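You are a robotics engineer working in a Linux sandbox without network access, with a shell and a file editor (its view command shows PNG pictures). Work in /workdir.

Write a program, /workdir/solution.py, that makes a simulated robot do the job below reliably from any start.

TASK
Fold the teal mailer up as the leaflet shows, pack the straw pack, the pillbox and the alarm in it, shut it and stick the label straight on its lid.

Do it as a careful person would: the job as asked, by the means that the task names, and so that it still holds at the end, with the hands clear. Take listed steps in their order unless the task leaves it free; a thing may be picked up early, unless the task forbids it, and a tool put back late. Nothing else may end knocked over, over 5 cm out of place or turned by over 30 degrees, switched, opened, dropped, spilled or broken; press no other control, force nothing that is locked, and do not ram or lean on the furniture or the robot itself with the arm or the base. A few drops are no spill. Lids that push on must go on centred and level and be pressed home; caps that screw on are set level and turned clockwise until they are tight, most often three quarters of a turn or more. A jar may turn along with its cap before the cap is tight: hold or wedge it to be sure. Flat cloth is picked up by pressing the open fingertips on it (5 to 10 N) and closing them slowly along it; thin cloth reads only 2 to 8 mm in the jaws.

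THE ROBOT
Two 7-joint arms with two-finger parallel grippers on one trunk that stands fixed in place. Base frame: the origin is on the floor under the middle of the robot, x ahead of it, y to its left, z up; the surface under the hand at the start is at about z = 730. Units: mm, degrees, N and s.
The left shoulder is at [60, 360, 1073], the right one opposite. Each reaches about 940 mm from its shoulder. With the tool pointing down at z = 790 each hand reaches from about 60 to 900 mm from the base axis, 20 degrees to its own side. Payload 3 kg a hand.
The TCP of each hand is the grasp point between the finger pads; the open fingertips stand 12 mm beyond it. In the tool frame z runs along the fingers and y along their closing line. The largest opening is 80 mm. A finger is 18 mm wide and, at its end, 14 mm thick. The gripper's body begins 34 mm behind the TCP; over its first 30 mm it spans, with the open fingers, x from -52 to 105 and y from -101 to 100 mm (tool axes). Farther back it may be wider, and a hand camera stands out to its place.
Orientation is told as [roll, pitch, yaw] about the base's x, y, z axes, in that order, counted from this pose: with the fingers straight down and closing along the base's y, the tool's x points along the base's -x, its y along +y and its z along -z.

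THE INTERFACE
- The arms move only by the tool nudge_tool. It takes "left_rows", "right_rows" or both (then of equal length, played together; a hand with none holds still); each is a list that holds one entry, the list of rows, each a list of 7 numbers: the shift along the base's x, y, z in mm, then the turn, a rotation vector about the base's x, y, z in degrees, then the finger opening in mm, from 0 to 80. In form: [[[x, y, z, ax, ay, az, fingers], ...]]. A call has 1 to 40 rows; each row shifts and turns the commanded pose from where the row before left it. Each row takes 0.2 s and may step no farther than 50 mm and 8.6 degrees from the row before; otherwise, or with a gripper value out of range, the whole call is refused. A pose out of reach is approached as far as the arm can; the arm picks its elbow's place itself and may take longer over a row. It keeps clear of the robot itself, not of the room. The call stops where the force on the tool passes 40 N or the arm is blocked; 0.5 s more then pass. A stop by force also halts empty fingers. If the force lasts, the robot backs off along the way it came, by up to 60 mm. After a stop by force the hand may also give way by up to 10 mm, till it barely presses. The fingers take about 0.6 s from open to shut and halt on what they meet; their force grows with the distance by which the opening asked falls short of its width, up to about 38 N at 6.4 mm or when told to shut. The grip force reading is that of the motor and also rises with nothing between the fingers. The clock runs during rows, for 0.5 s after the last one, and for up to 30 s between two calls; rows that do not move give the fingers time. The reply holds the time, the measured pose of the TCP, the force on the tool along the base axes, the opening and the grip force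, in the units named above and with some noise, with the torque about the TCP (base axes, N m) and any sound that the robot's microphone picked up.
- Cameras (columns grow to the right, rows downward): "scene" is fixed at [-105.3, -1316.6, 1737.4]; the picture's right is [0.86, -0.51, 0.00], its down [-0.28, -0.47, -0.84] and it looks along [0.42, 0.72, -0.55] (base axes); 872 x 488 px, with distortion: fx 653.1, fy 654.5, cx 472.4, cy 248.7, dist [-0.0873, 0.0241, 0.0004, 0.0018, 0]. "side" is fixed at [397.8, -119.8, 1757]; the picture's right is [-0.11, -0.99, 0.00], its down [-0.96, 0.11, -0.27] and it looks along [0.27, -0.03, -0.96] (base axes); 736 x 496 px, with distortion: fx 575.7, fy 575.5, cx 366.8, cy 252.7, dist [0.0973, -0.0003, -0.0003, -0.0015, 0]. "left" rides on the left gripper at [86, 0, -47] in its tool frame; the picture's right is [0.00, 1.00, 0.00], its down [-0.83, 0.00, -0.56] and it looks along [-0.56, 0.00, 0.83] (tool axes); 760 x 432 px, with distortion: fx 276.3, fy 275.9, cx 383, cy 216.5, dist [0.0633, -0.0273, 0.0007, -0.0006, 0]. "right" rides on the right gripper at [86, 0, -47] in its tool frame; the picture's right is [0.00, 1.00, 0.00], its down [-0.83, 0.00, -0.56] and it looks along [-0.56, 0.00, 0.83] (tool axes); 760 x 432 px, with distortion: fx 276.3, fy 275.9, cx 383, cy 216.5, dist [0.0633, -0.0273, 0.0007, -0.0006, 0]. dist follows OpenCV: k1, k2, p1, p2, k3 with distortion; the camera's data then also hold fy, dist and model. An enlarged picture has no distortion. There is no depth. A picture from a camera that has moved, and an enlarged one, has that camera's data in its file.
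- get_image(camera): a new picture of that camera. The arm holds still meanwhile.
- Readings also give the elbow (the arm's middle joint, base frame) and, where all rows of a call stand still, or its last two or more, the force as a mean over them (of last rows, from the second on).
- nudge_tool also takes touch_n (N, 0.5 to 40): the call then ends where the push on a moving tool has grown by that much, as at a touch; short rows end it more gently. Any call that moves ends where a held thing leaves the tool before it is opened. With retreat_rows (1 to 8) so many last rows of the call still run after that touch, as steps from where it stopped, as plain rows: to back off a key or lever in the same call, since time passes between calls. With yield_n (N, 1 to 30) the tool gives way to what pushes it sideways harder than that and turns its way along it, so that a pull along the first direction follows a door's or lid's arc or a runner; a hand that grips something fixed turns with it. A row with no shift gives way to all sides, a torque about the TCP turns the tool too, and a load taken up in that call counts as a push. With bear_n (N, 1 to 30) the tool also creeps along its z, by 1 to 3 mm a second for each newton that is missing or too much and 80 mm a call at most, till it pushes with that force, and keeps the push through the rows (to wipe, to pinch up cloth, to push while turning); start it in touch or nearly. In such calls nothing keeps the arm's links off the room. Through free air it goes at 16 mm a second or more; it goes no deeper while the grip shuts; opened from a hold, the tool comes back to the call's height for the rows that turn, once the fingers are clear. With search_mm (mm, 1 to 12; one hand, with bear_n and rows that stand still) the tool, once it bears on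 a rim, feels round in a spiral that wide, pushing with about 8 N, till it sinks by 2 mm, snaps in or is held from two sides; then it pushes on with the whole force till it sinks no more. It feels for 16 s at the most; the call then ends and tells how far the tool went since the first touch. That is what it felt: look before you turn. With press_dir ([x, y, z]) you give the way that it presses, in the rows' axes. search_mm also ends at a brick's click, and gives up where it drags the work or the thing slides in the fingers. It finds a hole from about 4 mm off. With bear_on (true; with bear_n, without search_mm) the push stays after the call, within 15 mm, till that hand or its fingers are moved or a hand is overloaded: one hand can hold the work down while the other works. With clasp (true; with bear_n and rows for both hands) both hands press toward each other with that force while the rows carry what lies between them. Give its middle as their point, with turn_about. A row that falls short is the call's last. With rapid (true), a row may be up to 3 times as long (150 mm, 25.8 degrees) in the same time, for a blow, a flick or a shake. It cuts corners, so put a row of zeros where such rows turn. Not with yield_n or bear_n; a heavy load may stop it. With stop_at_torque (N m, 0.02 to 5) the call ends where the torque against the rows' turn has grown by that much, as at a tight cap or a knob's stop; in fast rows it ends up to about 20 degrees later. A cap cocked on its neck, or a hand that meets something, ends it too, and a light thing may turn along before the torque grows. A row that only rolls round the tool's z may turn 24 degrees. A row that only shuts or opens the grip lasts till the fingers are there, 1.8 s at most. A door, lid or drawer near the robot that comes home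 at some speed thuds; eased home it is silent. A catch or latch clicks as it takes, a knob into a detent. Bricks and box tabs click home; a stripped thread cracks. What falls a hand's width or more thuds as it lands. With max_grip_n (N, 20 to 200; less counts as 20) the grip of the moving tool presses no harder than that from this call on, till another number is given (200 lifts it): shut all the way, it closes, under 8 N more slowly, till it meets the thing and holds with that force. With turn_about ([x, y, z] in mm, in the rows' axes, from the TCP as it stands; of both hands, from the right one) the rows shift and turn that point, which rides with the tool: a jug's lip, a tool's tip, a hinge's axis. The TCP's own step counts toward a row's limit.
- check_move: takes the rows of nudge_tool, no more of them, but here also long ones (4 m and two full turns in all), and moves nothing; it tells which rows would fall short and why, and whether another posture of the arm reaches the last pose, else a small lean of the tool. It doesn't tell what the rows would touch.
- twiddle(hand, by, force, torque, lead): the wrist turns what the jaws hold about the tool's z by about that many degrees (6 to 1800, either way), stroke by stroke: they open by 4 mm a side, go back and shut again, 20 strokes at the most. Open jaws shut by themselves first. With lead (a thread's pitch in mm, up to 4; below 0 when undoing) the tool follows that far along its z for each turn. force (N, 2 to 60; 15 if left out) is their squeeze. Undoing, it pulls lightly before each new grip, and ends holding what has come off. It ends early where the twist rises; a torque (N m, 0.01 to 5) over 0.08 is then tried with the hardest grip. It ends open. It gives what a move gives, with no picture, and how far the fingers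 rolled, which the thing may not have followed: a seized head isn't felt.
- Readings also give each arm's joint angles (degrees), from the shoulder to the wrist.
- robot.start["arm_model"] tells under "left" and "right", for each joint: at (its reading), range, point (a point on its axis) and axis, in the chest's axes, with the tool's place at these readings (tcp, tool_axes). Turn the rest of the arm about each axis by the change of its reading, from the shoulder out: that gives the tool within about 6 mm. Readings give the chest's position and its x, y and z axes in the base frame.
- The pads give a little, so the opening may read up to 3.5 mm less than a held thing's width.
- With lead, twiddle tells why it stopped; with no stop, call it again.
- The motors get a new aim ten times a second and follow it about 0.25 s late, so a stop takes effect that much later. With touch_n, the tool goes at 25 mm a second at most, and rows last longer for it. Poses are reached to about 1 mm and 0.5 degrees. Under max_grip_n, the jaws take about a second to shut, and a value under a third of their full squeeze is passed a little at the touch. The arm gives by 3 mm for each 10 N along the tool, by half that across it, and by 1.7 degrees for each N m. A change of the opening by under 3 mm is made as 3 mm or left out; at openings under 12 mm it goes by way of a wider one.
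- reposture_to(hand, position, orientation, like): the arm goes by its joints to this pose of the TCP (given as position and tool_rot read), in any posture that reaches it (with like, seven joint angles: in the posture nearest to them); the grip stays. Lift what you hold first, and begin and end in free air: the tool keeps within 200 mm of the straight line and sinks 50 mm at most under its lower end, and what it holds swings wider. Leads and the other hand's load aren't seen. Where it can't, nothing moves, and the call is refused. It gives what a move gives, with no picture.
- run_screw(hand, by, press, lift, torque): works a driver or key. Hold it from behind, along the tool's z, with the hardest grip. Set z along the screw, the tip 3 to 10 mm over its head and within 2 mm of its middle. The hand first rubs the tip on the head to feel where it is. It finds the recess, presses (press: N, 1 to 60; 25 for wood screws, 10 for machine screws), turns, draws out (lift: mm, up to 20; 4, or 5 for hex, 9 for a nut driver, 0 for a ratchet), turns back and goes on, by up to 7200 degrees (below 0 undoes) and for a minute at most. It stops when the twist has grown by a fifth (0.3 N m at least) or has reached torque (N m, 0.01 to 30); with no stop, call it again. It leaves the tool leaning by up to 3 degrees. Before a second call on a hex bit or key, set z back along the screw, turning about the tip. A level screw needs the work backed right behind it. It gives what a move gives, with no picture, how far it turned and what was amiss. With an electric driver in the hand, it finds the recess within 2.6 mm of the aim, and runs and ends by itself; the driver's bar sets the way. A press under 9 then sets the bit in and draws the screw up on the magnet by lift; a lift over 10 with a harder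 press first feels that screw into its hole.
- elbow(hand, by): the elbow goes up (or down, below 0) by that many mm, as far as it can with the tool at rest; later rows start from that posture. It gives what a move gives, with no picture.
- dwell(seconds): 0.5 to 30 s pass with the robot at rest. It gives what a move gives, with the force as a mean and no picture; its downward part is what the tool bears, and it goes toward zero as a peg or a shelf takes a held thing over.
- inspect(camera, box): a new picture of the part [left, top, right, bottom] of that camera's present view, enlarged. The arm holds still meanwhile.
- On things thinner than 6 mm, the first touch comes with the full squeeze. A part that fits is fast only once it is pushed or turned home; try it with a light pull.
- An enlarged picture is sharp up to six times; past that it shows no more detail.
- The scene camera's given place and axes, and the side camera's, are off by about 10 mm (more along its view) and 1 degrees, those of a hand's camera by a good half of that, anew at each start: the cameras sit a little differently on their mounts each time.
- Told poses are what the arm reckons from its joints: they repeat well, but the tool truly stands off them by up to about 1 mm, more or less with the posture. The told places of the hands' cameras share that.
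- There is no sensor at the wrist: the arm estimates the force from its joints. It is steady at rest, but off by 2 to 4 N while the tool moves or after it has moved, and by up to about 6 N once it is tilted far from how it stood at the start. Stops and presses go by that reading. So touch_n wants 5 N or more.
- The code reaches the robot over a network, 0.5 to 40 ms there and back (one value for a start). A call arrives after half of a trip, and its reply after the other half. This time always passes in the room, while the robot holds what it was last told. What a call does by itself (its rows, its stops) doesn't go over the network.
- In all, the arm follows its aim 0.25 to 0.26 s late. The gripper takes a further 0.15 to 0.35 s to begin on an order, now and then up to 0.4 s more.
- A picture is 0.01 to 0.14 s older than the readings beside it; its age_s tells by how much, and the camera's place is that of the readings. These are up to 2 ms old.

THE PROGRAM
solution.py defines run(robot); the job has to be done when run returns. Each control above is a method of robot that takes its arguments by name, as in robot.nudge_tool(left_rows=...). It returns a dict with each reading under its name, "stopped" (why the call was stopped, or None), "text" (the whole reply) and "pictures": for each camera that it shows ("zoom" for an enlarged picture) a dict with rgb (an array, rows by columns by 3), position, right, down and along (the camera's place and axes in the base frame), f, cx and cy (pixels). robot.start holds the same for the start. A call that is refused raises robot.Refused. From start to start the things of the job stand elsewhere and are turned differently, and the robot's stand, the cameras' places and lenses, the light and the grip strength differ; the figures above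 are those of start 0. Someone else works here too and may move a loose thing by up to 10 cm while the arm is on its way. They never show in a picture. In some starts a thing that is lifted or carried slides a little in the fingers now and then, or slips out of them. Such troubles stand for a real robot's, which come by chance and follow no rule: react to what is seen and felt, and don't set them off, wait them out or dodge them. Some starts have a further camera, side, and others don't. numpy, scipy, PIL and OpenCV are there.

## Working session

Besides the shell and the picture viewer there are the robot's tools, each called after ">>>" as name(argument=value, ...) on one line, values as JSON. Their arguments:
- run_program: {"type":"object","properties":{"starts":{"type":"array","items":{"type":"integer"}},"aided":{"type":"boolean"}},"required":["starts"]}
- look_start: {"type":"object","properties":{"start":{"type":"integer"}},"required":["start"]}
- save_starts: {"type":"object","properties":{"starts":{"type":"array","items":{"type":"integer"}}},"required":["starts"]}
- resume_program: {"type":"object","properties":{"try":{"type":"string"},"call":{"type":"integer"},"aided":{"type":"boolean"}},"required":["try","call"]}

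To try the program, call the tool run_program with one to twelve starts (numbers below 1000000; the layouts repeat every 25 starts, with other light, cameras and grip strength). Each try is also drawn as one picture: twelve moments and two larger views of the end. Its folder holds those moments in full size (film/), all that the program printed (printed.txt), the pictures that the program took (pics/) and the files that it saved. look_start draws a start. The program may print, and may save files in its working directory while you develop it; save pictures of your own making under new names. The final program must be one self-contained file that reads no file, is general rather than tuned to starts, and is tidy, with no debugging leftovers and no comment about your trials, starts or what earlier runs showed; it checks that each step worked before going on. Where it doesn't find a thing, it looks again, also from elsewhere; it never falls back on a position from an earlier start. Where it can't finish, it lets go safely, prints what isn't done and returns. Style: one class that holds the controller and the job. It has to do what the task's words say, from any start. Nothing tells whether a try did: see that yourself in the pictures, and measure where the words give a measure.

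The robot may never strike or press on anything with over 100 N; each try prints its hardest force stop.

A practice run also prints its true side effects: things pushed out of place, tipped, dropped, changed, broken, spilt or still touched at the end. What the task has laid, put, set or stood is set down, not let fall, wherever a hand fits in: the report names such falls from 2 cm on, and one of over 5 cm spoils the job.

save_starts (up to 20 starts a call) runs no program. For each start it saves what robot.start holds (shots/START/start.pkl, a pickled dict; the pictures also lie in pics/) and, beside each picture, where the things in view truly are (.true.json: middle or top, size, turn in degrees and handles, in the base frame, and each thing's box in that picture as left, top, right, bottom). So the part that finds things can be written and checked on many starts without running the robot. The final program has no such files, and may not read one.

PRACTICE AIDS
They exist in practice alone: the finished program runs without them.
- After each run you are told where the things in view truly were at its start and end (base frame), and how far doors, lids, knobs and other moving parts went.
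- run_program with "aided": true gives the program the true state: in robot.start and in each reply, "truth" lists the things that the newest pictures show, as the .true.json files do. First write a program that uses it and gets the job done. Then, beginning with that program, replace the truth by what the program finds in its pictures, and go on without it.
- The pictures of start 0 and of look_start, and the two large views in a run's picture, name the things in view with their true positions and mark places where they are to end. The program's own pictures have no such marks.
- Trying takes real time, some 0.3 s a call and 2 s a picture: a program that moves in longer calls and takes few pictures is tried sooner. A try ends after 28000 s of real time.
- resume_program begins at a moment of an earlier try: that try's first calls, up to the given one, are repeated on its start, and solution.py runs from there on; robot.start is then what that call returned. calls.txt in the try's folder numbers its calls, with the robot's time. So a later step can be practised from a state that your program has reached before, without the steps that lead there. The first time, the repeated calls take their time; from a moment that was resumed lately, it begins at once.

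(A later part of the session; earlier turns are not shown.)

```bash
cd /workdir; cat src/a_head.py
```

```text
"""Folds the teal mailer, packs it, shuts it and labels it with two arms and their cameras.

Units are mm, degrees, N and s. The mailer's frame has its origin under the middle of the floor
panel, X along the long side, Y toward the lid and Z up. A pose is (TCP, tool axes, jaw opening).
Steps that are done on both sides are written for the right side and mirrored for the left.
"""
from functools import partial

import cv2
import numpy as np
from scipy.spatial.distance import cdist
from scipy.spatial.transform import Rotation

HANDS = ('left', 'right')
SIDES = {1: 'right', -1: 'left'}
TABLE = 730.0
UP = np.array([0.0, 0.0, 1.0])
TOOL_DOWN = np.diag([-1.0, 1.0, -1.0])
TIP = 12.3                      # from the TCP to the fingertips
CARD = 2.7                      # thickness of the card
HALF = CARD / 2
LID_TOP = 65.7
SET_TIME = 10                   # a crease that is held bent for so long springs back least
ELBOW_ROOM = 570.0              # with the hands so far ahead the elbows swing freely
TRAVEL = 250                    # fingertips at this height pass over the upright lid

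COLOURS = {'table': (140, 125, 97), 'pink': (165, 100, 120), 'red': (125, 40, 35),
           'orange': (150, 75, 32), 'yellow': (150, 120, 28), 'green': (45, 95, 48),
           'teal': (40, 88, 86), 'blue': (40, 63, 112), 'violet': (78, 45, 108),
           'grey': (80, 80, 77), 'white': (180, 177, 166), 'black': (42, 44, 46)}
# For each thing: length, width, foot and top of its coloured part; its colours; the colours
# that tell it from the others; and the colours around it.
THINGS = {'straw pack': ((130, 36, 0, 16), 'pink', 'pink', 'table teal'),
          'pillbox': ((119, 32, 16, 16), 'red orange yellow green teal blue violet', 'green blue violet', 'table'),
          'alarm': ((62, 40, 0, 15), 'grey black red', 'red', 'table teal'),
          'label': ((55, 80, 75, 75), 'white', 'white', 'grey black')}
FEEDER = (120, 118, 0, 75)
ITEMS = ('straw pack', 'pillbox', 'alarm')
LEAFLET = np.array([(-210, 0, 0), (210, 0, 0), (210, 96, 265), (-210, 96, 265)], float)
LABEL_AHEAD = 43                # from the feeder's middle to the label's
LABEL_TAB = 26                  # the stiff end of the label that overhangs the peel bar
LABEL_X = 21                    # where the leaflet shows the label on the lid
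PLAN_STEP = 4                   # the grid on which the table is mapped
PLAN = np.mgrid[200.0:1100:PLAN_STEP, -700.0:750:PLAN_STEP].transpose(1, 2, 0)


# ---------------------------------------------------------------------------- geometry

def cos_sin(angle):
    return np.cos(np.radians(angle)), np.sin(np.radians(angle))


def wrap(angle, period=360):
    return (angle + period / 2) % period - period / 2


def turn(vector):
    """The matrix of a rotation vector."""
    return cv2.Rodrigues(np.radians(np.array(vector, float)))[0]


def turn_between(first, second):
    return Rotation.from_matrix(second @ first.T).as_rotvec(degrees=True)


def frame(place):
    """Origin and axes of something that stands on the table at (x, y, yaw)."""
    return np.array([place[0], place[1], TABLE]), turn([0, 0, place[2]])


def placed(place, points):
    """Points of a thing's own frame, flat or with heights, in the base frame."""
    origin, axes = frame(place)
    points = np.asarray(points, float)
    size = points.shape[-1]
    return points @ axes[:size, :size].T + origin[:size]


def offset_to(start, goal, period=360):
    """The shift and the shortest turn from one place to another."""
    return np.r_[np.subtract(goal, start)[:2], wrap(goal[2] - start[2], period)]


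def near(start, goal, distance, angle, period=360):
    x, y, yaw = offset_to(start, goal, period)
    return np.hypot(x, y) < distance and abs(yaw) < angle


def between(start, goal):
    """Places a few mm and degrees apart that lead from one place to another."""
    offset = offset_to(start, goal)
    count = int(max(np.hypot(*offset[:2]) / 12, abs(offset[2]) / 3)) + 2
    return list(start + np.linspace(0, 1, count)[:, None] * offset)


def rectangle(length, width):
    return np.array([(-1, -1), (1, -1), (1, 1), (-1, 1)]) * (length / 2, width / 2)


def at_height(points, z):
    return np.c_[points, np.full(len(points), float(z))]


def feeder_of(label):
    """The feeder's place for a label's, whose tab points along its -Y."""
    return np.r_[placed(label, (0, LABEL_AHEAD)), label[2]]


def rim_samples(outline, spacing):
    """Points along a counter-clockwise outline, and its outward normals there."""
    points, normals = [], []
    for start, end in zip(outline, np.roll(outline, -1, 0)):
        length = np.linalg.norm(end - start)
        count = max(1, int(length / spacing))
        points += [start + (end - start) * (i + 0.5) / count for i in range(count)]
        normals += [np.array([end[1] - start[1], start[0] - end[0]]) / length] * count
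    return np.array(points), np.array(normals)


def distance_outside(outline, points):
    """How far each point lies outside an outline; below zero inside it."""
    outline = np.asarray(outline, np.float32)
    return -np.array([cv2.pointPolygonTest(outline, (float(x), float(y)), True) for x, y in points])


def climb(score, start, steps, halvings):
    """Maximises a score by stepping along one coordinate at a time."""
    best, steps = np.array(start, float), np.array(steps, float)
    top = score(best)
    for _ in range(halvings + 1):
        for _ in range(20):
            before = top
            for move in np.diag(steps):
                for trial in (best + move, best - move):
                    value = score(trial)
                    if value > top:
                        best, top = trial, value
                        break
            if top == before:
                break
        steps /= 2
    return best, top


# ---------------------------------------------------------------------------- the mailer

def mailer_panels():
    """For each panel: its parent, its crease, its outline in the flat blank and its rim."""
    def both_x(half):
        return half + [(-x, y) for x, y in half[::-1]]

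    def both_y(half):
        return half + [(x, -y) for x, y in half[::-1]]

    ear = [(90, 55), (133.5, 54.8), (137.5, 59), (137.3, 96.5), (112.5, 111), (90, 112.3)]
    wing = [(82, 118), (91, 118.8), (98.5, 121.5), (109, 128), (121, 139.3), (128.5, 148.5),
            (136, 160), (136, 189), (82, 208.7)]
    flap = [(77.4, 214.4), (77.5, 248), (76, 257), (70.5, 265), (64, 269.5), (56, 271.3)]
    front = [(1, -103.4), (7, -106), (12, -114), (90, -114), (90, -51.5)]
    rows = [('floor', None, (0, 0), (0, 0), both_x([(93.3, -51.5), (93.3, 51.5)])),
            ('front wall', 'floor', (0, -51.5), (0, -1), both_x(front)),
            ('back wall', 'floor', (0, 51.5), (0, 1), both_x([(90, 51.5), (90, 114.5)])),
            ('lid', 'back wall', (0, 114.5), (0, 1), both_x([(82.5, 114.5), (82.5, 214.4)])),
            ('tuck flap', 'lid', (0, 214.4), (0, 1), both_x(flap))]
    for sign, side in SIDES.items():
        for name, parent, crease, outline in (
                ('front ear', 'front wall', 90, [(x, -y) for x, y in ear]),
                ('back ear', 'back wall', 90, ear),
                ('outer wall', 'floor', 93.3, both_y([(93.3, 53), (156.3, 53)])),
                ('wall top', f'{side} outer wall', 156.3, both_y([(156.3, 49), (163, 48.6)])),
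                ('inner wall', f'{side} wall top', 163, both_y([(163, 48.6), (224.2, 45.5)])),
                ('lid wing', 'lid', 82, wing)):
            rows.append((f'{side} {name}', parent, (sign * crease, 0), (sign, 0),
                         [(sign * x, y) for x, y in outline]))
    panels = {}
    for name, parent, crease, outward, outline in rows:
        outline = np.array(outline, float)
        if cv2.contourArea(outline.astype(np.float32), oriented=True) < 0:
            outline = outline[::-1]
        rim, normals = rim_samples(outline, 6)
        panels[name] = dict(parent=parent, crease=np.array([*crease, HALF]), outline=outline,
                            axis=np.cross([*outward, 0], UP), rim=rim, normals=normals)
    for name, panel in panels.items():
        beyond = panel['rim'] + panel['normals']
        joined = [other for key, other in panels.items()
                  if key == panel['parent'] or other['parent'] == name]
        panel['creased'] = np.any([distance_outside(other['outline'], beyond) < 0
                                   for other in joined], axis=0)
    return panels


PANELS = mailer_panels()


def panel_frames(place, fold):
    """For each panel, the shift and turn that take it from the flat blank to the base frame."""
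    frames = {}
    for name, panel in PANELS.items():
        if panel['parent'] is None:
            frames[name] = frame(place)
            continue
        shift, axes = frames[panel['parent']]
        bend = turn(panel['axis'] * fold[name])
        frames[name] = shift + axes @ (panel['crease'] - bend @ panel['crease']), axes @ bend
    return frames


def mailer_points(place, fold, names=PANELS):
    frames = panel_frames(place, fold)
    return np.vstack([at_height(PANELS[name]['rim'][::2], HALF) @ frames[name][1].T + frames[name][0]
                      for name in names])


def blank_supported(place, edge):
    return placed(place, (0, 45))[0] > edge + 45


def facing_height(view, shift, axes):
    """The height in the blank of that face of a panel which a camera sees."""
    return CARD if (view['eye'] - shift) @ axes[:, 2] > HALF else 0.0


def mailer_faces(view, frames):
    return [at_height(PANELS[name]['outline'], facing_height(view, shift, axes)) @ axes.T + shift
            for name, (shift, axes) in frames.items()]


# ---------------------------------------------------------------------------- pictures

def aim_view(view, mount):
    """The view with its camera set off from the told place by a turn and a shift of its mount."""
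    axes = turn(mount[:3]) @ view['told axes']
    return dict(view, axes=axes, eye=view['told eye'] + mount[3:] @ view['told axes'])


def project(view, points):
    seen = (points - view['eye']) @ view['axes'].T
    depth = np.maximum(seen[..., 2], 5)
    x, y = seen[..., 0] / depth, seen[..., 1] / depth
    k1, k2, p1, p2, k3 = view['dist']
    r2 = np.minimum(x * x + y * y, 3)
    gain = 1 + r2 * (k1 + r2 * (k2 + r2 * k3))
    u = x * gain + 2 * p1 * x * y + p2 * (r2 + 2 * x * x)
    v = y * gain + p1 * (r2 + 2 * y * y) + 2 * p2 * x * y
    return np.clip(np.stack([u, v], -1) * view['focal'] + view['centre'], -5000, 5000)


def sample(image, pixels):
    pixels = np.asarray(pixels, np.float32)
    return cv2.remap(image, pixels[..., 0], pixels[..., 1], cv2.INTER_LINEAR,
                     borderMode=cv2.BORDER_CONSTANT)


def paint(shape, polygons, scale=1.0):
    mask = np.zeros(shape, np.uint8)
    for polygon in polygons:
        corners = np.round(((polygon + 0.5) * scale - 0.5) * 8).astype(np.int32)
        cv2.fillPoly(mask, [corners], 1, shift=3)
    return mask


def hull(pixels):
    return cv2.convexHull(pixels.astype(np.float32))[:, 0]


def hide(view, solids):
    """Marks what some convex solids cover in a view as not to be used."""
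    outlines = [hull(project(view, solid)) for solid in solids
                if ((solid - view['eye']) @ view['axes'][2]).min() > 10]
    view['free'] = view['free'] * (1 - cv2.dilate(paint(view['free'].shape, outlines), np.ones((15, 15))))


def block_corners(size):
    return np.vstack([at_height(rectangle(*size[:2]), z) for z in size[2:]])


def overlap(votes, polygons, scale=1.0):
    """The sum of a map of votes within the polygons."""
    return cv2.sumElems(votes * paint(votes.shape, polygons, scale))[0]


def name_colours(rgb):
    """For each pixel, the number of the nearest of COLOURS; hue counts more than brightness."""
    def features(colours):
        logs = np.log(colours + 10)
        return logs - 0.72 * logs.mean(-1, keepdims=True)

    known = features(np.array(list(COLOURS.values()), np.float32))
    seen = features(cv2.GaussianBlur(rgb, (0, 0), 0.7))
    return np.argmax(seen @ known.T - (known ** 2).sum(1) / 2, -1).astype(np.uint8)


def coloured(view, names):
    return np.isin(view['colours'], [list(COLOURS).index(name) for name in names.split()])


def colour_votes(view, wanted, tolerated=''):
    """+1 where a view shows the wanted colours, 0 where tolerated ones or the robot, else -1."""
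    return (2.0 * coloured(view, wanted) + coloured(view, tolerated) - 1).astype(np.float32) * view['free']


def covered(views, votes, corners):
    """The sum of the views' votes within the outline of a solid."""
    return sum(overlap(vote, [hull(project(view, corners))]) for view, vote in zip(views, votes))


def filled(views, colours, corners):
    """The share of a solid's visible outline that shows certain colours."""
    shown = covered(views, [coloured(view, colours) * view['free'] for view in views], corners)
    return shown / max(150, covered(views, [view['free'] for view in views], corners))


def fit_solid(views, colours, corners_at, start, steps):
    """Finds the values for which a solid's outline covers certain colours best; and their share."""
    votes = [colour_votes(view, colours) for view in views]
    values, _ = climb(lambda values: covered(views, votes, corners_at(values)), start, steps, 5)
    return values, filled(views, colours, corners_at(values))


def plan_patch(length, width, yaw):
    """A rectangle as a filter on the grid of PLAN."""
    return paint((51, 51), [25 + placed((0, 0, yaw), rectangle(length, width))[:, ::-1] / PLAN_STEP])


def edge_offsets(image, pixels, normals, reach):
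    """Along each normal: how far off the image drops most, and by how much."""
    steps = np.arange(-reach - 3, reach + 3.01, 0.5)
    profiles = sample(image, pixels[:, None] + steps[:, None] * normals[:, None])
    drops = np.maximum(profiles[:, :-4] - profiles[:, 4:], 0)
    steps = steps[2:-2]
    peaks = steps[np.argmax(drops * np.exp(-0.5 * (steps / reach) ** 2), 1)]
    weights = drops ** 2 * (np.abs(steps - peaks[:, None]) <= 2) + 1e-9
    return weights @ steps / weights.sum(1), np.sqrt(weights.max(1))


def unit_normals(view, points, along, beyond):
    """Pixels of rim points, and the normals in the picture that point out of their face."""
    pixels = project(view, points)
    tangent = project(view, points + along) - pixels
    normals = np.c_[tangent[:, 1], -tangent[:, 0]]
    normals /= np.linalg.norm(normals, axis=1, keepdims=True) + 1e-9
    outward = np.sum((project(view, points + beyond) - pixels) * normals, 1)
    return pixels, normals * np.where(outward < 0, -1, 1)[:, None]


def mailer_edges(view, frames, reach):
    """Matches the model's outline with the teal's: (panel, points, normals, pixels seen)."""
    faces = [project(view, face) for face in mailer_faces(view, frames)]
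    model = cv2.morphologyEx(paint(view['teal'].shape, faces), cv2.MORPH_CLOSE, np.ones((5, 5)))
    matches, expected = [], 0
    for name, (shift, axes) in frames.items():
        panel = PANELS[name]
        near = facing_height(view, shift, axes)
        points = at_height(panel['rim'], near)
        beyond = at_height(panel['normals'], 0)
        points = points + beyond * HALF * 0.7 * panel['creased'][:, None]
        pixels, normals = unit_normals(view, points @ axes.T + shift,
                                       np.cross(UP, beyond) @ axes.T, beyond @ axes.T)
        across = pixels[:, None] + np.array([-4, 0, 2.5, 5])[:, None] * normals[:, None]
        on_outline = (sample(model, across)[:, 2:] == 0).all(1)
        on_outline &= (sample(view['free'], across) > 0).all(1)
        offsets, drops = edge_offsets(view['green'], pixels, normals, reach)
        seen = pixels + offsets[:, None] * normals
        teal = sample(view['teal'], seen[:, None] + np.array([-2, 2.5])[:, None] * normals[:, None])
        good = on_outline & (drops > 6) & (teal[:, 0] > 0) & (teal[:, 1] == 0)
        expected += on_outline.sum()
        if good.any():
            matches.append((name, points[good], normals[good], seen[good]))
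    return matches, expected


def refine(misses, start, prior, spread, tolerance):
    """One robust Gauss-Newton step; also gives the misses before it and the uncertainty."""
    miss = misses(start)
    slopes = np.array([(misses(start + step) - miss) / 0.1 for step in 0.1 * np.eye(len(start))]).T
    weights = 1 / (1 + (miss / tolerance) ** 2) ** 2 / 2
    inverse = np.linalg.inv(slopes.T @ (slopes * weights[:, None]) + np.diag(1 / spread ** 2))
    step = inverse @ (slopes.T @ (miss * weights) + (start - prior) / spread ** 2)
    return start - step, miss, np.sqrt(np.diag(inverse))
```

```bash
cd /workdir; cat src/b_arm.py src/e_move.py
```

```text
# ---------------------------------------------------------------------------- hands and arms

def tool(camera, lean=0.0, toward=0.0):
    """Tool axes by headings: the camera's side of the hand, and where the hand leans."""
    cos, sin = cos_sin(toward)
    return turn([-lean * sin, lean * cos, 0]) @ turn([0, 0, camera - 180]) @ TOOL_DOWN


def leaning(right, forward, camera=-90):
    """Tool axes for a hand that leans to the right and toward the front wall."""
    return tool(camera, np.hypot(right, forward), np.degrees(np.arctan2(-forward, right)))


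def pose(point, axes, jaws, on=(0, 0, TIP)):
    """The pose that puts a point on the tool, by default the tip, at a point."""
    return np.array(point, float) - axes @ on, axes, jaws


def lifted(start, height, jaws=None):
    return start[0] + height * UP, start[1], start[2] if jaws is None else jaws


def gripping(start, jaws):
    return start[0], start[1], jaws


def tip_at(start, height):
    """A pose moved up or down, so that upright fingertips would be at a height over the table."""
    return lifted(start, TABLE + height + TIP - start[0][2])


def overhead(start, height=TRAVEL):
    return max(start, tip_at(start, height), key=lambda step: step[0][2])


def posed(place, poses, side=1):
    """Poses of a thing's own frame in the base frame; mirrored for the left side."""
    origin, axes = frame(place)
    return [(origin + axes @ (tcp * [side, 1, 1]), axes @ (spin * [[side], [1], [1]] * [1, side, 1]), jaws)
            for tcp, spin, jaws in poses]


def heading(hand, axes):
    """How far a hand is turned from the middle of its range, in which its camera is outward."""
    return wrap(np.degrees(np.arctan2(axes[1, 0], axes[0, 0])) - (90 if hand == 'left' else -100))


def divided(starts, paths, speed, spin):
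    """Cuts the paths of one or both hands into poses that lie one row apart."""
    steps, starts = [], dict(starts)
    for goals in zip(*paths.values()):
        legs = {}
        for hand, (tcp, axes, jaws) in zip(paths, goals):
            start, start_axes, _ = starts[hand]
            yaw = heading(hand, axes) - heading(hand, start_axes)
            yaw = yaw * UP * (abs(yaw) > 120)
            legs[hand] = tcp - start, yaw, turn_between(turn(yaw) @ start_axes, axes), jaws
        count = max(int(max(np.linalg.norm(shift) / speed, (abs(yaw[2]) + np.linalg.norm(rest)) / spin) + 0.999)
                    for shift, yaw, rest, _ in legs.values())
        for part in np.linspace(0, 1, max(count, 1) + 1)[1:]:
            steps.append({hand: (starts[hand][0] + part * shift,
                                 turn(part * rest) @ turn(part * yaw) @ starts[hand][1], jaws)
                          for hand, (shift, yaw, rest, jaws) in legs.items()})
        starts.update(steps[-1])
    return steps


def finger_corners(jaws, sign):
    return np.array([(side * x, sign * (jaws / 2 + y), z) for side in (1, -1) for x, y, z in (
        (9, 0, TIP), (9, 14, TIP), (10.5, 26, -24), (10.5, 26, -40), (10.5, 11, -40), (9, 0, -8))])


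CUBE = np.indices((2, 2, 2)).reshape(3, -1).T * 2 - 1
# Boxes as their lowest and highest corners. The first of each set widens with the jaws.
HAND_BOXES = np.array([((-10, -19, -34), (10, 19, TIP)), ((-22, -101, -112), (22, 101, -34)),
                       ((-52, -14, -90), (0, 14, -45)), ((28, -17, -104), (112, 17, -45)),
                       ((-44, -44, -290), (44, 44, -105))], float)
LOADED_BOXES = np.vstack([HAND_BOXES, [((-85, -22, -8), (85, 22, TIP + 10))]])
BLANK_BOXES = np.array([((-228, -53, 0), (228, 53, 30)), ((-138, -114, 0), (138, 205, 30)),
                        ((-78, 0, 0), (78, 272, 30)), ((-175, -95, 0), (175, 95, 30))], float)
TRAY_BOXES = np.array([((-228, -53, 0), (228, 53, 30)), ((-140, -70, 0), (140, 70, 70))], float)


def box_gap(boxes, poses, points):
    """How near some boxes, carried through poses, come to points; below zero they touch."""
    origins, axes, jaws = (np.array(column) for column in zip(*poses))
    local = (points - origins[:, None]) @ axes
    gaps = []
    for number, (low, high) in enumerate(boxes):
        half = (high - low) / 2 + (number == 0) * jaws[:, None, None] * [0, 0.5, 0]
        gaps.append((np.abs(local - (low + high) / 2) - half).max(-1).min())
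    return min(gaps)


def sweep_gap(sweep, points):
    """The same for a sweep: a list of (boxes, poses)."""
    return min(box_gap(boxes, poses, points) for boxes, poses in sweep)


def sliding(boxes, *places):
    """The sweep of the mailer along a route."""
    return [(boxes, [(*frame(place), 0) for leg in zip(places, places[1:]) for place in between(*leg)])]


def block_points(place, size):
    rim = rim_samples(rectangle(*size[:2]), 12)[0]
    return placed(place, np.vstack([at_height(rim, z) for z in np.arange(size[3], 0, -25)]))


def leaflet_points(place):
    across, up = np.mgrid[0:1:22j, 0.03:1:12j].reshape(2, -1, 1)
    return placed(place, LEAFLET[0] + across * (LEAFLET[1] - LEAFLET[0]) + up * (LEAFLET[3] - LEAFLET[0]))


def lowest_corner(axes, jaws):
    """The point of the fingertips that meets a level surface first."""
    corners = np.array([(x, y, TIP) for x in (-9, 9) for y in (-jaws / 2 - 14, jaws / 2 + 14)])
    heights = corners @ axes[2]
    return corners[heights < heights.min() + 0.3].mean(0)


def arm_model(start, hand):
    told = start['arm_model'][hand]
    chest, chest_axes = np.array(start['chest position']), np.array(start['chest axes'])
    axes = np.array(told['axis']) @ chest_axes
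    axes /= np.linalg.norm(axes, axis=1, keepdims=True)
    tool_axes = Rotation.from_matrix((np.array(told['tool_axes']) @ chest_axes).T).as_matrix()
    return dict(at=np.array(told['at']), range=np.array(told['range']), axes=axes,
                cross=np.array([np.cross(np.eye(3), axis) for axis in axes]),
                points=chest + np.array(told['point']) @ chest_axes, tool=tool_axes,
                tcp=chest + np.array(told['tcp']) @ chest_axes, sign=1 if hand == 'right' else -1)


def forward(arm, postures):
    """For rows of joint angles: the joints' points and axes, the TCP and the tool's axes."""
    spin, shift = np.tile(np.eye(3), (len(postures), 1, 1)), np.zeros((len(postures), 3))
    points, axes = [], []
    for j, cross in enumerate(arm['cross']):
        cos, sin = cos_sin((postures[:, j] - arm['at'][j])[:, None, None])
        points.append(spin @ arm['points'][j] + shift)
        axes.append(spin @ arm['axes'][j])
        spin = spin @ (np.eye(3) + sin * cross + (1 - cos) * (cross @ cross))
        shift = points[-1] - spin @ arm['points'][j]
    return np.stack(points, 1), np.stack(axes, 1), spin @ arm['tcp'] + shift, spin @ arm['tool']


def step_toward(arm, postures, tcp, tool_axes):
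    """The smallest change of the joints toward a pose, as the arm's own controller makes it."""
    points, axes, now, spin = forward(arm, postures)
    error = np.c_[(tcp - now) / 300,
                  Rotation.from_matrix(tool_axes @ spin.transpose(0, 2, 1)).as_rotvec()]
    rates = np.concatenate([np.cross(axes, now[:, None] - points) / 300, axes], 2)
    gram = rates.transpose(0, 2, 1) @ rates + 1e-5 * np.eye(6)
    change = np.degrees(rates @ np.linalg.solve(gram, error[..., None]))[..., 0]
    return postures + np.clip(change, -20, 20)


def follow(arm, postures, path):
    """The postures that the arm has at each pose of a path, for several that it may start in."""
    _, _, tcps, spins = forward(arm, postures[:1])
    start, start_axes, passed = tcps[0], spins[0], [postures]
    for tcp, axes, _ in path:
        swing = turn_between(start_axes, axes)
        count = int(max(np.linalg.norm(tcp - start) / 12, np.linalg.norm(swing) / 2.5) + 0.95)
        for i in range(1, count + 1):
            postures = step_toward(arm, postures, start + (tcp - start) * i / count,
                                   turn(swing * i / count) @ start_axes)
        passed.append(postures)
        start, start_axes = tcp, axes
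    return np.array(passed)


def overreach(arm, poses):
    """By how much the wrist, in the worst of some poses, is too far from the shoulder or too near."""
    x, y, z = np.array([(tcp - arm['points'][0]) @ axes for tcp, axes, _ in poses]).T
    spans = np.hypot(np.hypot(x, y) - 88, z - 208)
    return max(spans.max() - 708, 262 - spans.min())


def postures_for(arm, tcp, axes, near, count=60):
    """Postures that reach a pose, found from a given one and from others spread over the range."""
    low, high = arm['range'].T
    postures = np.random.default_rng(0).uniform(0, 1, (count, 7))
    postures = low + (high - low) * (0.5 + (postures - 0.5) * [0.6, 0.4, 0.5, 0.5, 0.8, 0.5, 0.8])
    postures[:, 1] += 30
    postures[0] = near
    for _ in range(40):
        postures = np.clip(step_toward(arm, postures, tcp, axes), low + 1, high - 1)
    _, _, tcps, spins = forward(arm, postures)
    return postures[(np.linalg.norm(tcps - tcp, axis=1) < 1) & (np.abs(spins - axes).max((1, 2)) < 0.01)]


def joint_room(arm, postures):
    return np.minimum(postures - arm['range'][:, 0], arm['range'][:, 1] - postures).min(-1)


def elbow_swings(arm, posture):
    """The chain of postures in which the tool stays where it is, and this one's number in it."""
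    _, _, tcp, spin = forward(arm, posture[None])
    chains = []
    for sign in (1, -1):
        now, way, chain = posture[None], sign * np.array([-1.0, 0, 1, 0, 0, 0, 0]), []
        for i in range(1, 61):
            points, axes, _, _ = forward(arm, now)
            free = np.linalg.svd(np.c_[np.cross(axes[0], tcp - points[0]) / 300, axes[0]].T)[2][-1]
            way = free * np.sign(free @ way)
            now = step_toward(arm, now + 4 * way, tcp[0], spin[0])
            if joint_room(arm, now)[0] < min(8, joint_room(arm, posture)):
                break
            if i % 3 == 0:
                chain.append(step_toward(arm, now, tcp[0], spin[0])[0])
        chains.append(chain)
    return np.array(chains[1][::-1] + [posture] + chains[0]), len(chains[1])


def shortfall(value, wanted):
    return np.maximum(wanted - value, 0)


def crowding(gap):
    """The cost of a gap between the arms."""
    return 4 * shortfall(gap, 32) + 0.3 * shortfall(gap, 70)


BALL_RADII = np.array([75, 60, 60, 38, 40, 50, 52, 52, 48, 50, 47])


def arm_balls(arm, postures):
    """Middles of the balls that stand for the arm, from the elbow to the hand."""
    points, axes, tcp, spin = forward(arm, postures.reshape(-1, 7))
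    wrist, along, bulge = points[:, 4], arm['sign'] * axes[:, 4], arm['sign'] * axes[:, 5]
    balls = [points[:, 3]]
    balls += [wrist - back * along + out * bulge for back, out in (
        (300, 0), (230, 0), (150, 62), (80, 78), (0, 88), (0, 40), (0, -10))]
    balls += [tcp - back * spin[:, :, 2] for back in (247, 182, 117)]
    return np.stack(balls, 1).reshape(*postures.shape[:-1], len(BALL_RADII), 3)


def arm_gap(first, second):
    """The narrowest gap between the balls of two arms."""
    apart = np.linalg.norm(first[..., :, None, :] - second[..., None, :, :], axis=-1)
    return (apart - BALL_RADII[:, None] - BALL_RADII).min((-1, -2))


class MailerJob:
    """The controller of both arms, and the job that it does."""

    def __init__(self, robot):
        self.robot = robot
        self.reading = robot.start
        self.arms = {hand: arm_model(robot.start, hand) for hand in HANDS}
        self.aim = {hand: self.measured(hand) for hand in HANDS}
        self.holder = None              # the hand that holds the mailer in place
        self.carrier = None             # the hand that carries an item or the label
        self.pinching = set()           # the hands that have card between their fingers
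        self.clicked = self.interrupted = False
        self.felt = {}                  # the height that each hand reads when it touches the table
        self.mounts = {hand: np.zeros(6) for hand in HANDS}
        self.gains = {}
        self.views = []                 # the newest views of the mailer
        self.place = None               # the mailer's x, y and yaw
        self.fold = {name: 0.0 for name in PANELS if name != 'floor'}
        self.bent = set()               # the creases that are no longer known to be flat
        self.edge = self.left_edge = self.leaflet = None
        self.things = {}                # the places of the label and of the items still to be packed
        self.fixtures = None            # points on the leaflet and the feeder
        self.wall_place = self.tray_place = self.lid_place = None
        self.stack = CARD               # the height of what is packed

    # ------------------------------------------------------------------------ moving

    def measured(self, hand):
        axes = Rotation.from_euler('xyz', self.reading[f'{hand}_tool_rot'], degrees=True).as_matrix()
        jaws = float(np.clip(self.reading[f'{hand}_gripper_width'], 0, 80))
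        return np.array(self.reading[f'{hand}_position'], float), axes @ TOOL_DOWN, jaws

    def joints(self, hand):
        return np.array(self.reading[f'{hand}_joint angles'], float)

    def settle(self, *hands):
        """Counts the next moves from where the hands are measured to be."""
        for hand in hands:
            self.aim[hand] = gripping(self.measured(hand), self.aim[hand][2])

    def play(self, steps, **options):
        """Sends one call; gives the reason if it was stopped or fell short."""
        rows = {hand: [] for hand in steps[0]}
        for step in steps:
            for hand, (tcp, axes, jaws) in step.items():
                start, start_axes, _ = self.aim[hand]
                rows[hand].append([float(value) for value in (*tcp - start, *turn_between(start_axes, axes), jaws)])
            self.aim.update(step)
        self.reading = self.robot.nudge_tool(**{f'{hand}_rows': [rows[hand]] for hand in rows}, **options)
        self.clicked |= 'click' in self.reading['text']
        reason = self.reading['stopped'] or next((key for key in self.reading if 'out of reach' in key), None)
        if reason:
            self.settle(*rows)
        return reason

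    def move(self, paths, speed=40, spin=8, **options):
        """Takes one or both hands along their paths; raises if something is in the way."""
        steps, resumed = divided(self.aim, paths, speed, spin), 0
        while steps:
            sent, steps = steps[:40], steps[40:]
            reason = self.play(sent, **options)
            if not reason:
                continue
            offsets = [max(np.linalg.norm(tcp - self.aim[hand][0])
                           + 2 * np.linalg.norm(turn_between(axes, self.aim[hand][1]))
                           for hand, (tcp, axes, _) in step.items()) for step in sent]
            reached = int(np.argmin(offsets))
            if 'out of reach' in reason and offsets[-1] < 12:
                continue
            if resumed == 3 or not any(words in reason for words in ('near the other arm', 'left the tool')):
                raise RuntimeError(reason)
            resumed += 1
            steps = sent[min(reached + 1, len(sent) - 1):] + steps
            steps = divided(self.aim, {hand: [step[hand] for step in steps] for hand in paths}, speed + 1, 8.5)

    def feel(self, hand, poses, speed=4, spin=8, **options):
        """A short move that may well end early, at a touch; tells whether it did."""
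        return bool(self.play(divided(self.aim, {hand: poses}, speed, spin), **options))

    def work(self, side, poses, speed=30, spin=8, **options):
        """Takes the hand of one side through poses in the mailer's frame."""
        self.move({SIDES[side]: posed(self.place, poses, side)}, speed, spin, **options)

    def strokes(self, side, path, *names):
        for name in names:
            self.work(side, *path[name])

    def shift(self, hand, height, speed=25):
        self.move({hand: [lifted(self.aim[hand], height)]}, speed)

    def set_jaws(self, hand, jaws):
        self.move({hand: [gripping(self.aim[hand], jaws)] * 4})

    def wait(self, seconds):
        self.reading = self.robot.dwell(seconds=seconds)

    def bear(self, hand, force, rows=6, keep=False):
        """Presses straight down with a force, and keeps that up afterward if asked to."""
        self.play([{hand: self.aim[hand]}] * rows, bear_n=force, bear_on=keep, press_dir=[0.0, 0.0, -1.0])
        self.settle(hand)

    def press(self, side, touch, force, keep=False):
        """Comes down to the pose in which the hand touches something, and presses on that."""
        self.work(side, [lifted(touch, 14)], 25)
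        self.settle(SIDES[side])
        self.work(side, [lifted(touch, 4)], 4)
        self.work(side, [lifted(touch, -2.2)], 1.3)
        self.bear(SIDES[side], force, keep=keep)

    def touch_table(self, *hands):
        """Sets fingertips lightly on the table, and counts their heights from it as it is felt."""
        self.move({hand: [tip_at(self.aim[hand], -2.6)] for hand in hands}, 1)
        for hand in hands:
            felt = self.measured(hand)[0][2] - TABLE - TIP
            if felt > 1.7:
                raise RuntimeError('the fingertips came down on something')
            self.felt[hand] = felt
            self.aim[hand] = lifted(self.aim[hand], -felt)

    def trim_heights(self):
        """Makes up for most of what the hands are measured to stand over or under their aims."""
        for hand in HANDS:
            error = self.measured(hand)[0][2] - self.felt[hand] - self.aim[hand][0][2]
            self.aim[hand] = lifted(self.aim[hand], 0.6 * error)

    def posture_costs(self, hand, postures, path):
        """Follows a path from each of some postures: what that costs, and the arm's balls on the way."""
        arm = self.arms[hand]
        passed = follow(arm, postures, path)
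        balls = arm_balls(arm, passed)
        points = np.vstack([self.fixtures[::3], mailer_points(self.place, self.fold, ('lid', 'tuck flap'))])
        apart = cdist(balls[:, :, :8].reshape(-1, 3), points).min(1).reshape(*passed.shape[:2], 8)
        clear = (np.minimum(apart, balls[:, :, :8, 2] - TABLE) - BALL_RADII[:8]).min((0, 2))
        elbows = (balls[:, :, 0] - arm['points'][0]) * [1, -arm['sign'], 1]
        costs = (8 * shortfall(joint_room(arm, passed).min(0), 12) + 4 * shortfall(clear, 30)
                 + 3 * shortfall(passed[..., 5].min(0), 8) + 0.1 * np.abs(passed[..., 4]).max(0)
                 + 0.5 * shortfall(elbows[..., 1].min(0), -130) + 0.1 * shortfall(elbows[..., 2].min(0), 150)
                 + 0.05 * np.abs(passed[-1, :, 2]))
        return costs, balls

    def reposture(self, hand, goal, posture):
        turned = Rotation.from_matrix(goal[1] @ TOOL_DOWN).as_euler('xyz', degrees=True)
        self.reading = self.robot.reposture_to(hand=hand, position=goal[0].tolist(),
                                               orientation=turned.tolist(), like=posture.tolist())
        self.settle(hand)

    def arrange(self, paths):
        """Swings the elbows to where both arms can follow their paths, clear of each other."""
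        if not self.carrier:
            self.move({hand: [(np.maximum(tcp, [ELBOW_ROOM, -np.inf, 0]), axes, jaws)]
                       for hand, (tcp, axes, jaws) in self.aim.items()})
        steps = divided(self.aim, paths, 60, 20)
        swings = [elbow_swings(self.arms[hand], self.joints(hand)) for hand in HANDS]
        costs, balls = [], []
        for hand, (chain, now) in zip(HANDS, swings):
            cost, passed = self.posture_costs(hand, chain, [step[hand] for step in steps])
            costs.append(cost + 4 * (np.arange(len(chain)) != now))
            balls.append(passed)
        gaps = np.min([arm_gap(left[:, None], right) for left, right in zip(*balls)], 0)
        total = crowding(gaps) + costs[0][:, None] + costs[1]
        for hand, (chain, now), best in zip(HANDS, swings, np.unravel_index(total.argmin(), total.shape)):
            goal = self.aim[hand]
            for number in np.linspace(now, best, (abs(best - now) + 5) // 6 + 1)[1:]:
                self.reposture(hand, goal, chain[round(number)])

    def jump(self, hand, path):
        """Goes by the joints to a path's first pose, in the posture that suits the path best."""
        arm, other = self.arms[hand], HANDS[hand == 'left']
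        postures = postures_for(arm, *path[0][:2], self.joints(hand), 200)
        if not len(postures):
            raise RuntimeError(f'the {hand} arm has no posture for that')
        costs, balls = self.posture_costs(hand, postures, path)
        costs += crowding(arm_gap(balls, arm_balls(self.arms[other], self.joints(other))).min(0))
        costs += 0.1 * np.abs(postures - self.joints(hand))[:, :5].sum(1)
        self.reposture(hand, path[0], postures[costs.argmin()])

    def over(self, start):
        """The pose straight above one, in which the hand is clear of all of the mailer."""
        return overhead(start, max(60, mailer_points(self.place, self.fold)[:, 2].max() - TABLE + 32))

    def begin(self, side, path, grasp):
        """From rest: brings the other hand over its grasp on the mailer, both arms well arranged."""
        worker, self.holder = SIDES[side], SIDES[-side]
        poses = posed(self.place, poses_of(path), side)
        poses = [self.over(poses[0]), *poses, self.over(poses[-1]), self.rests()[worker]]
        grasp, = posed(self.place, [grasp], -side)
        self.arrange({worker: [self.rests()[worker]] * 2 + poses,
                      self.holder: [self.over(grasp)] + [grasp] * (len(poses) + 1)})
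        self.move({worker: [self.rests()[worker]] * 2, self.holder: [self.over(grasp), lifted(grasp, 90)]}, 35)

    def begin_holding(self, side, path, hold):
        """Holds the mailer down with the other hand, and brings this one to the start of its path."""
        touch, force = HOLDS[hold]
        self.begin(side, path, touch)
        self.press(-side, touch, force, keep=True)
        self.approach(side, path)

    def approach(self, side, path):
        poses, speed, spin = path['approach']
        self.move({SIDES[side]: [self.over(*posed(self.place, poses[:1], side))]}, 35)
        self.work(side, poses, speed, spin)

    def travel(self, hand, goal, speed=30):
        """Goes to a pose, no higher over the table than the mailer and the fixtures require."""
        around = np.vstack([self.fixtures, mailer_points(self.place, self.fold)])
        for height in (45, 90, 135, 190, TRAVEL + 20):
            path = [overhead(self.aim[hand], height), overhead(goal, height)]
            passed = [step[hand] for step in divided({hand: path[0]}, {hand: path}, 20, 8)]
            ends = box_gap(LOADED_BOXES, [self.aim[hand], goal], around)
            if box_gap(LOADED_BOXES, passed, around) > min(18, ends - 2):
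                break
        self.move({hand: path + [goal]}, speed)

    def prepare(self, hand, goal):
        """Gets an arm ready to travel to a pose: by its elbow, or by all joints if the wrist is far round."""
        path = [overhead(goal), goal]
        if max(abs(heading(hand, axes)) for _, axes, _ in (self.aim[hand], goal)) > 125:
            self.move({hand: [overhead(self.aim[hand])]}, 25)
            self.jump(hand, path)
        elif not self.carrier:
            self.arrange({other: path if other == hand else [self.aim[other]] * 2 for other in HANDS})

    def rests(self, aside=0, place=None):
        """Where the hands wait and look from: either side of the mailer, or moved aside from there."""
        x, y, _ = self.place if place is None else place
        station = (np.clip(x, 440, 650) + aside, y, -90)
        return {hand: posed(station, [lifted(REST, abs(aside))], side)[0] for side, hand in SIDES.items()}

    def pinch(self, hand):
        self.pinching.add(hand)
        self.set_jaws(hand, 0)

    def unpinch(self, hand):
        if hand in self.pinching:
            self.set_jaws(hand, 30)
            self.pinching.remove(hand)

    def rise(self):
        """Takes both hands straight up, the one that holds the mailer last, and lets go of that."""
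        for hand in sorted(HANDS, key=lambda hand: hand == self.holder):
            self.unpinch(hand)
            if self.over(self.aim[hand])[0][2] > self.aim[hand][0][2] + 20:
                self.move({hand: [self.over(self.aim[hand])]}, 30)
            if self.holder not in (None, hand):
                self.move({hand: [self.rests()[hand]]})
        self.holder = None

    def rest(self, aside=0):
        self.rise()
        self.move({hand: [gripping(rest, 0 if hand == self.carrier else 80)]
                   for hand, rest in self.rests(aside).items()})
        self.settle(*HANDS)
```

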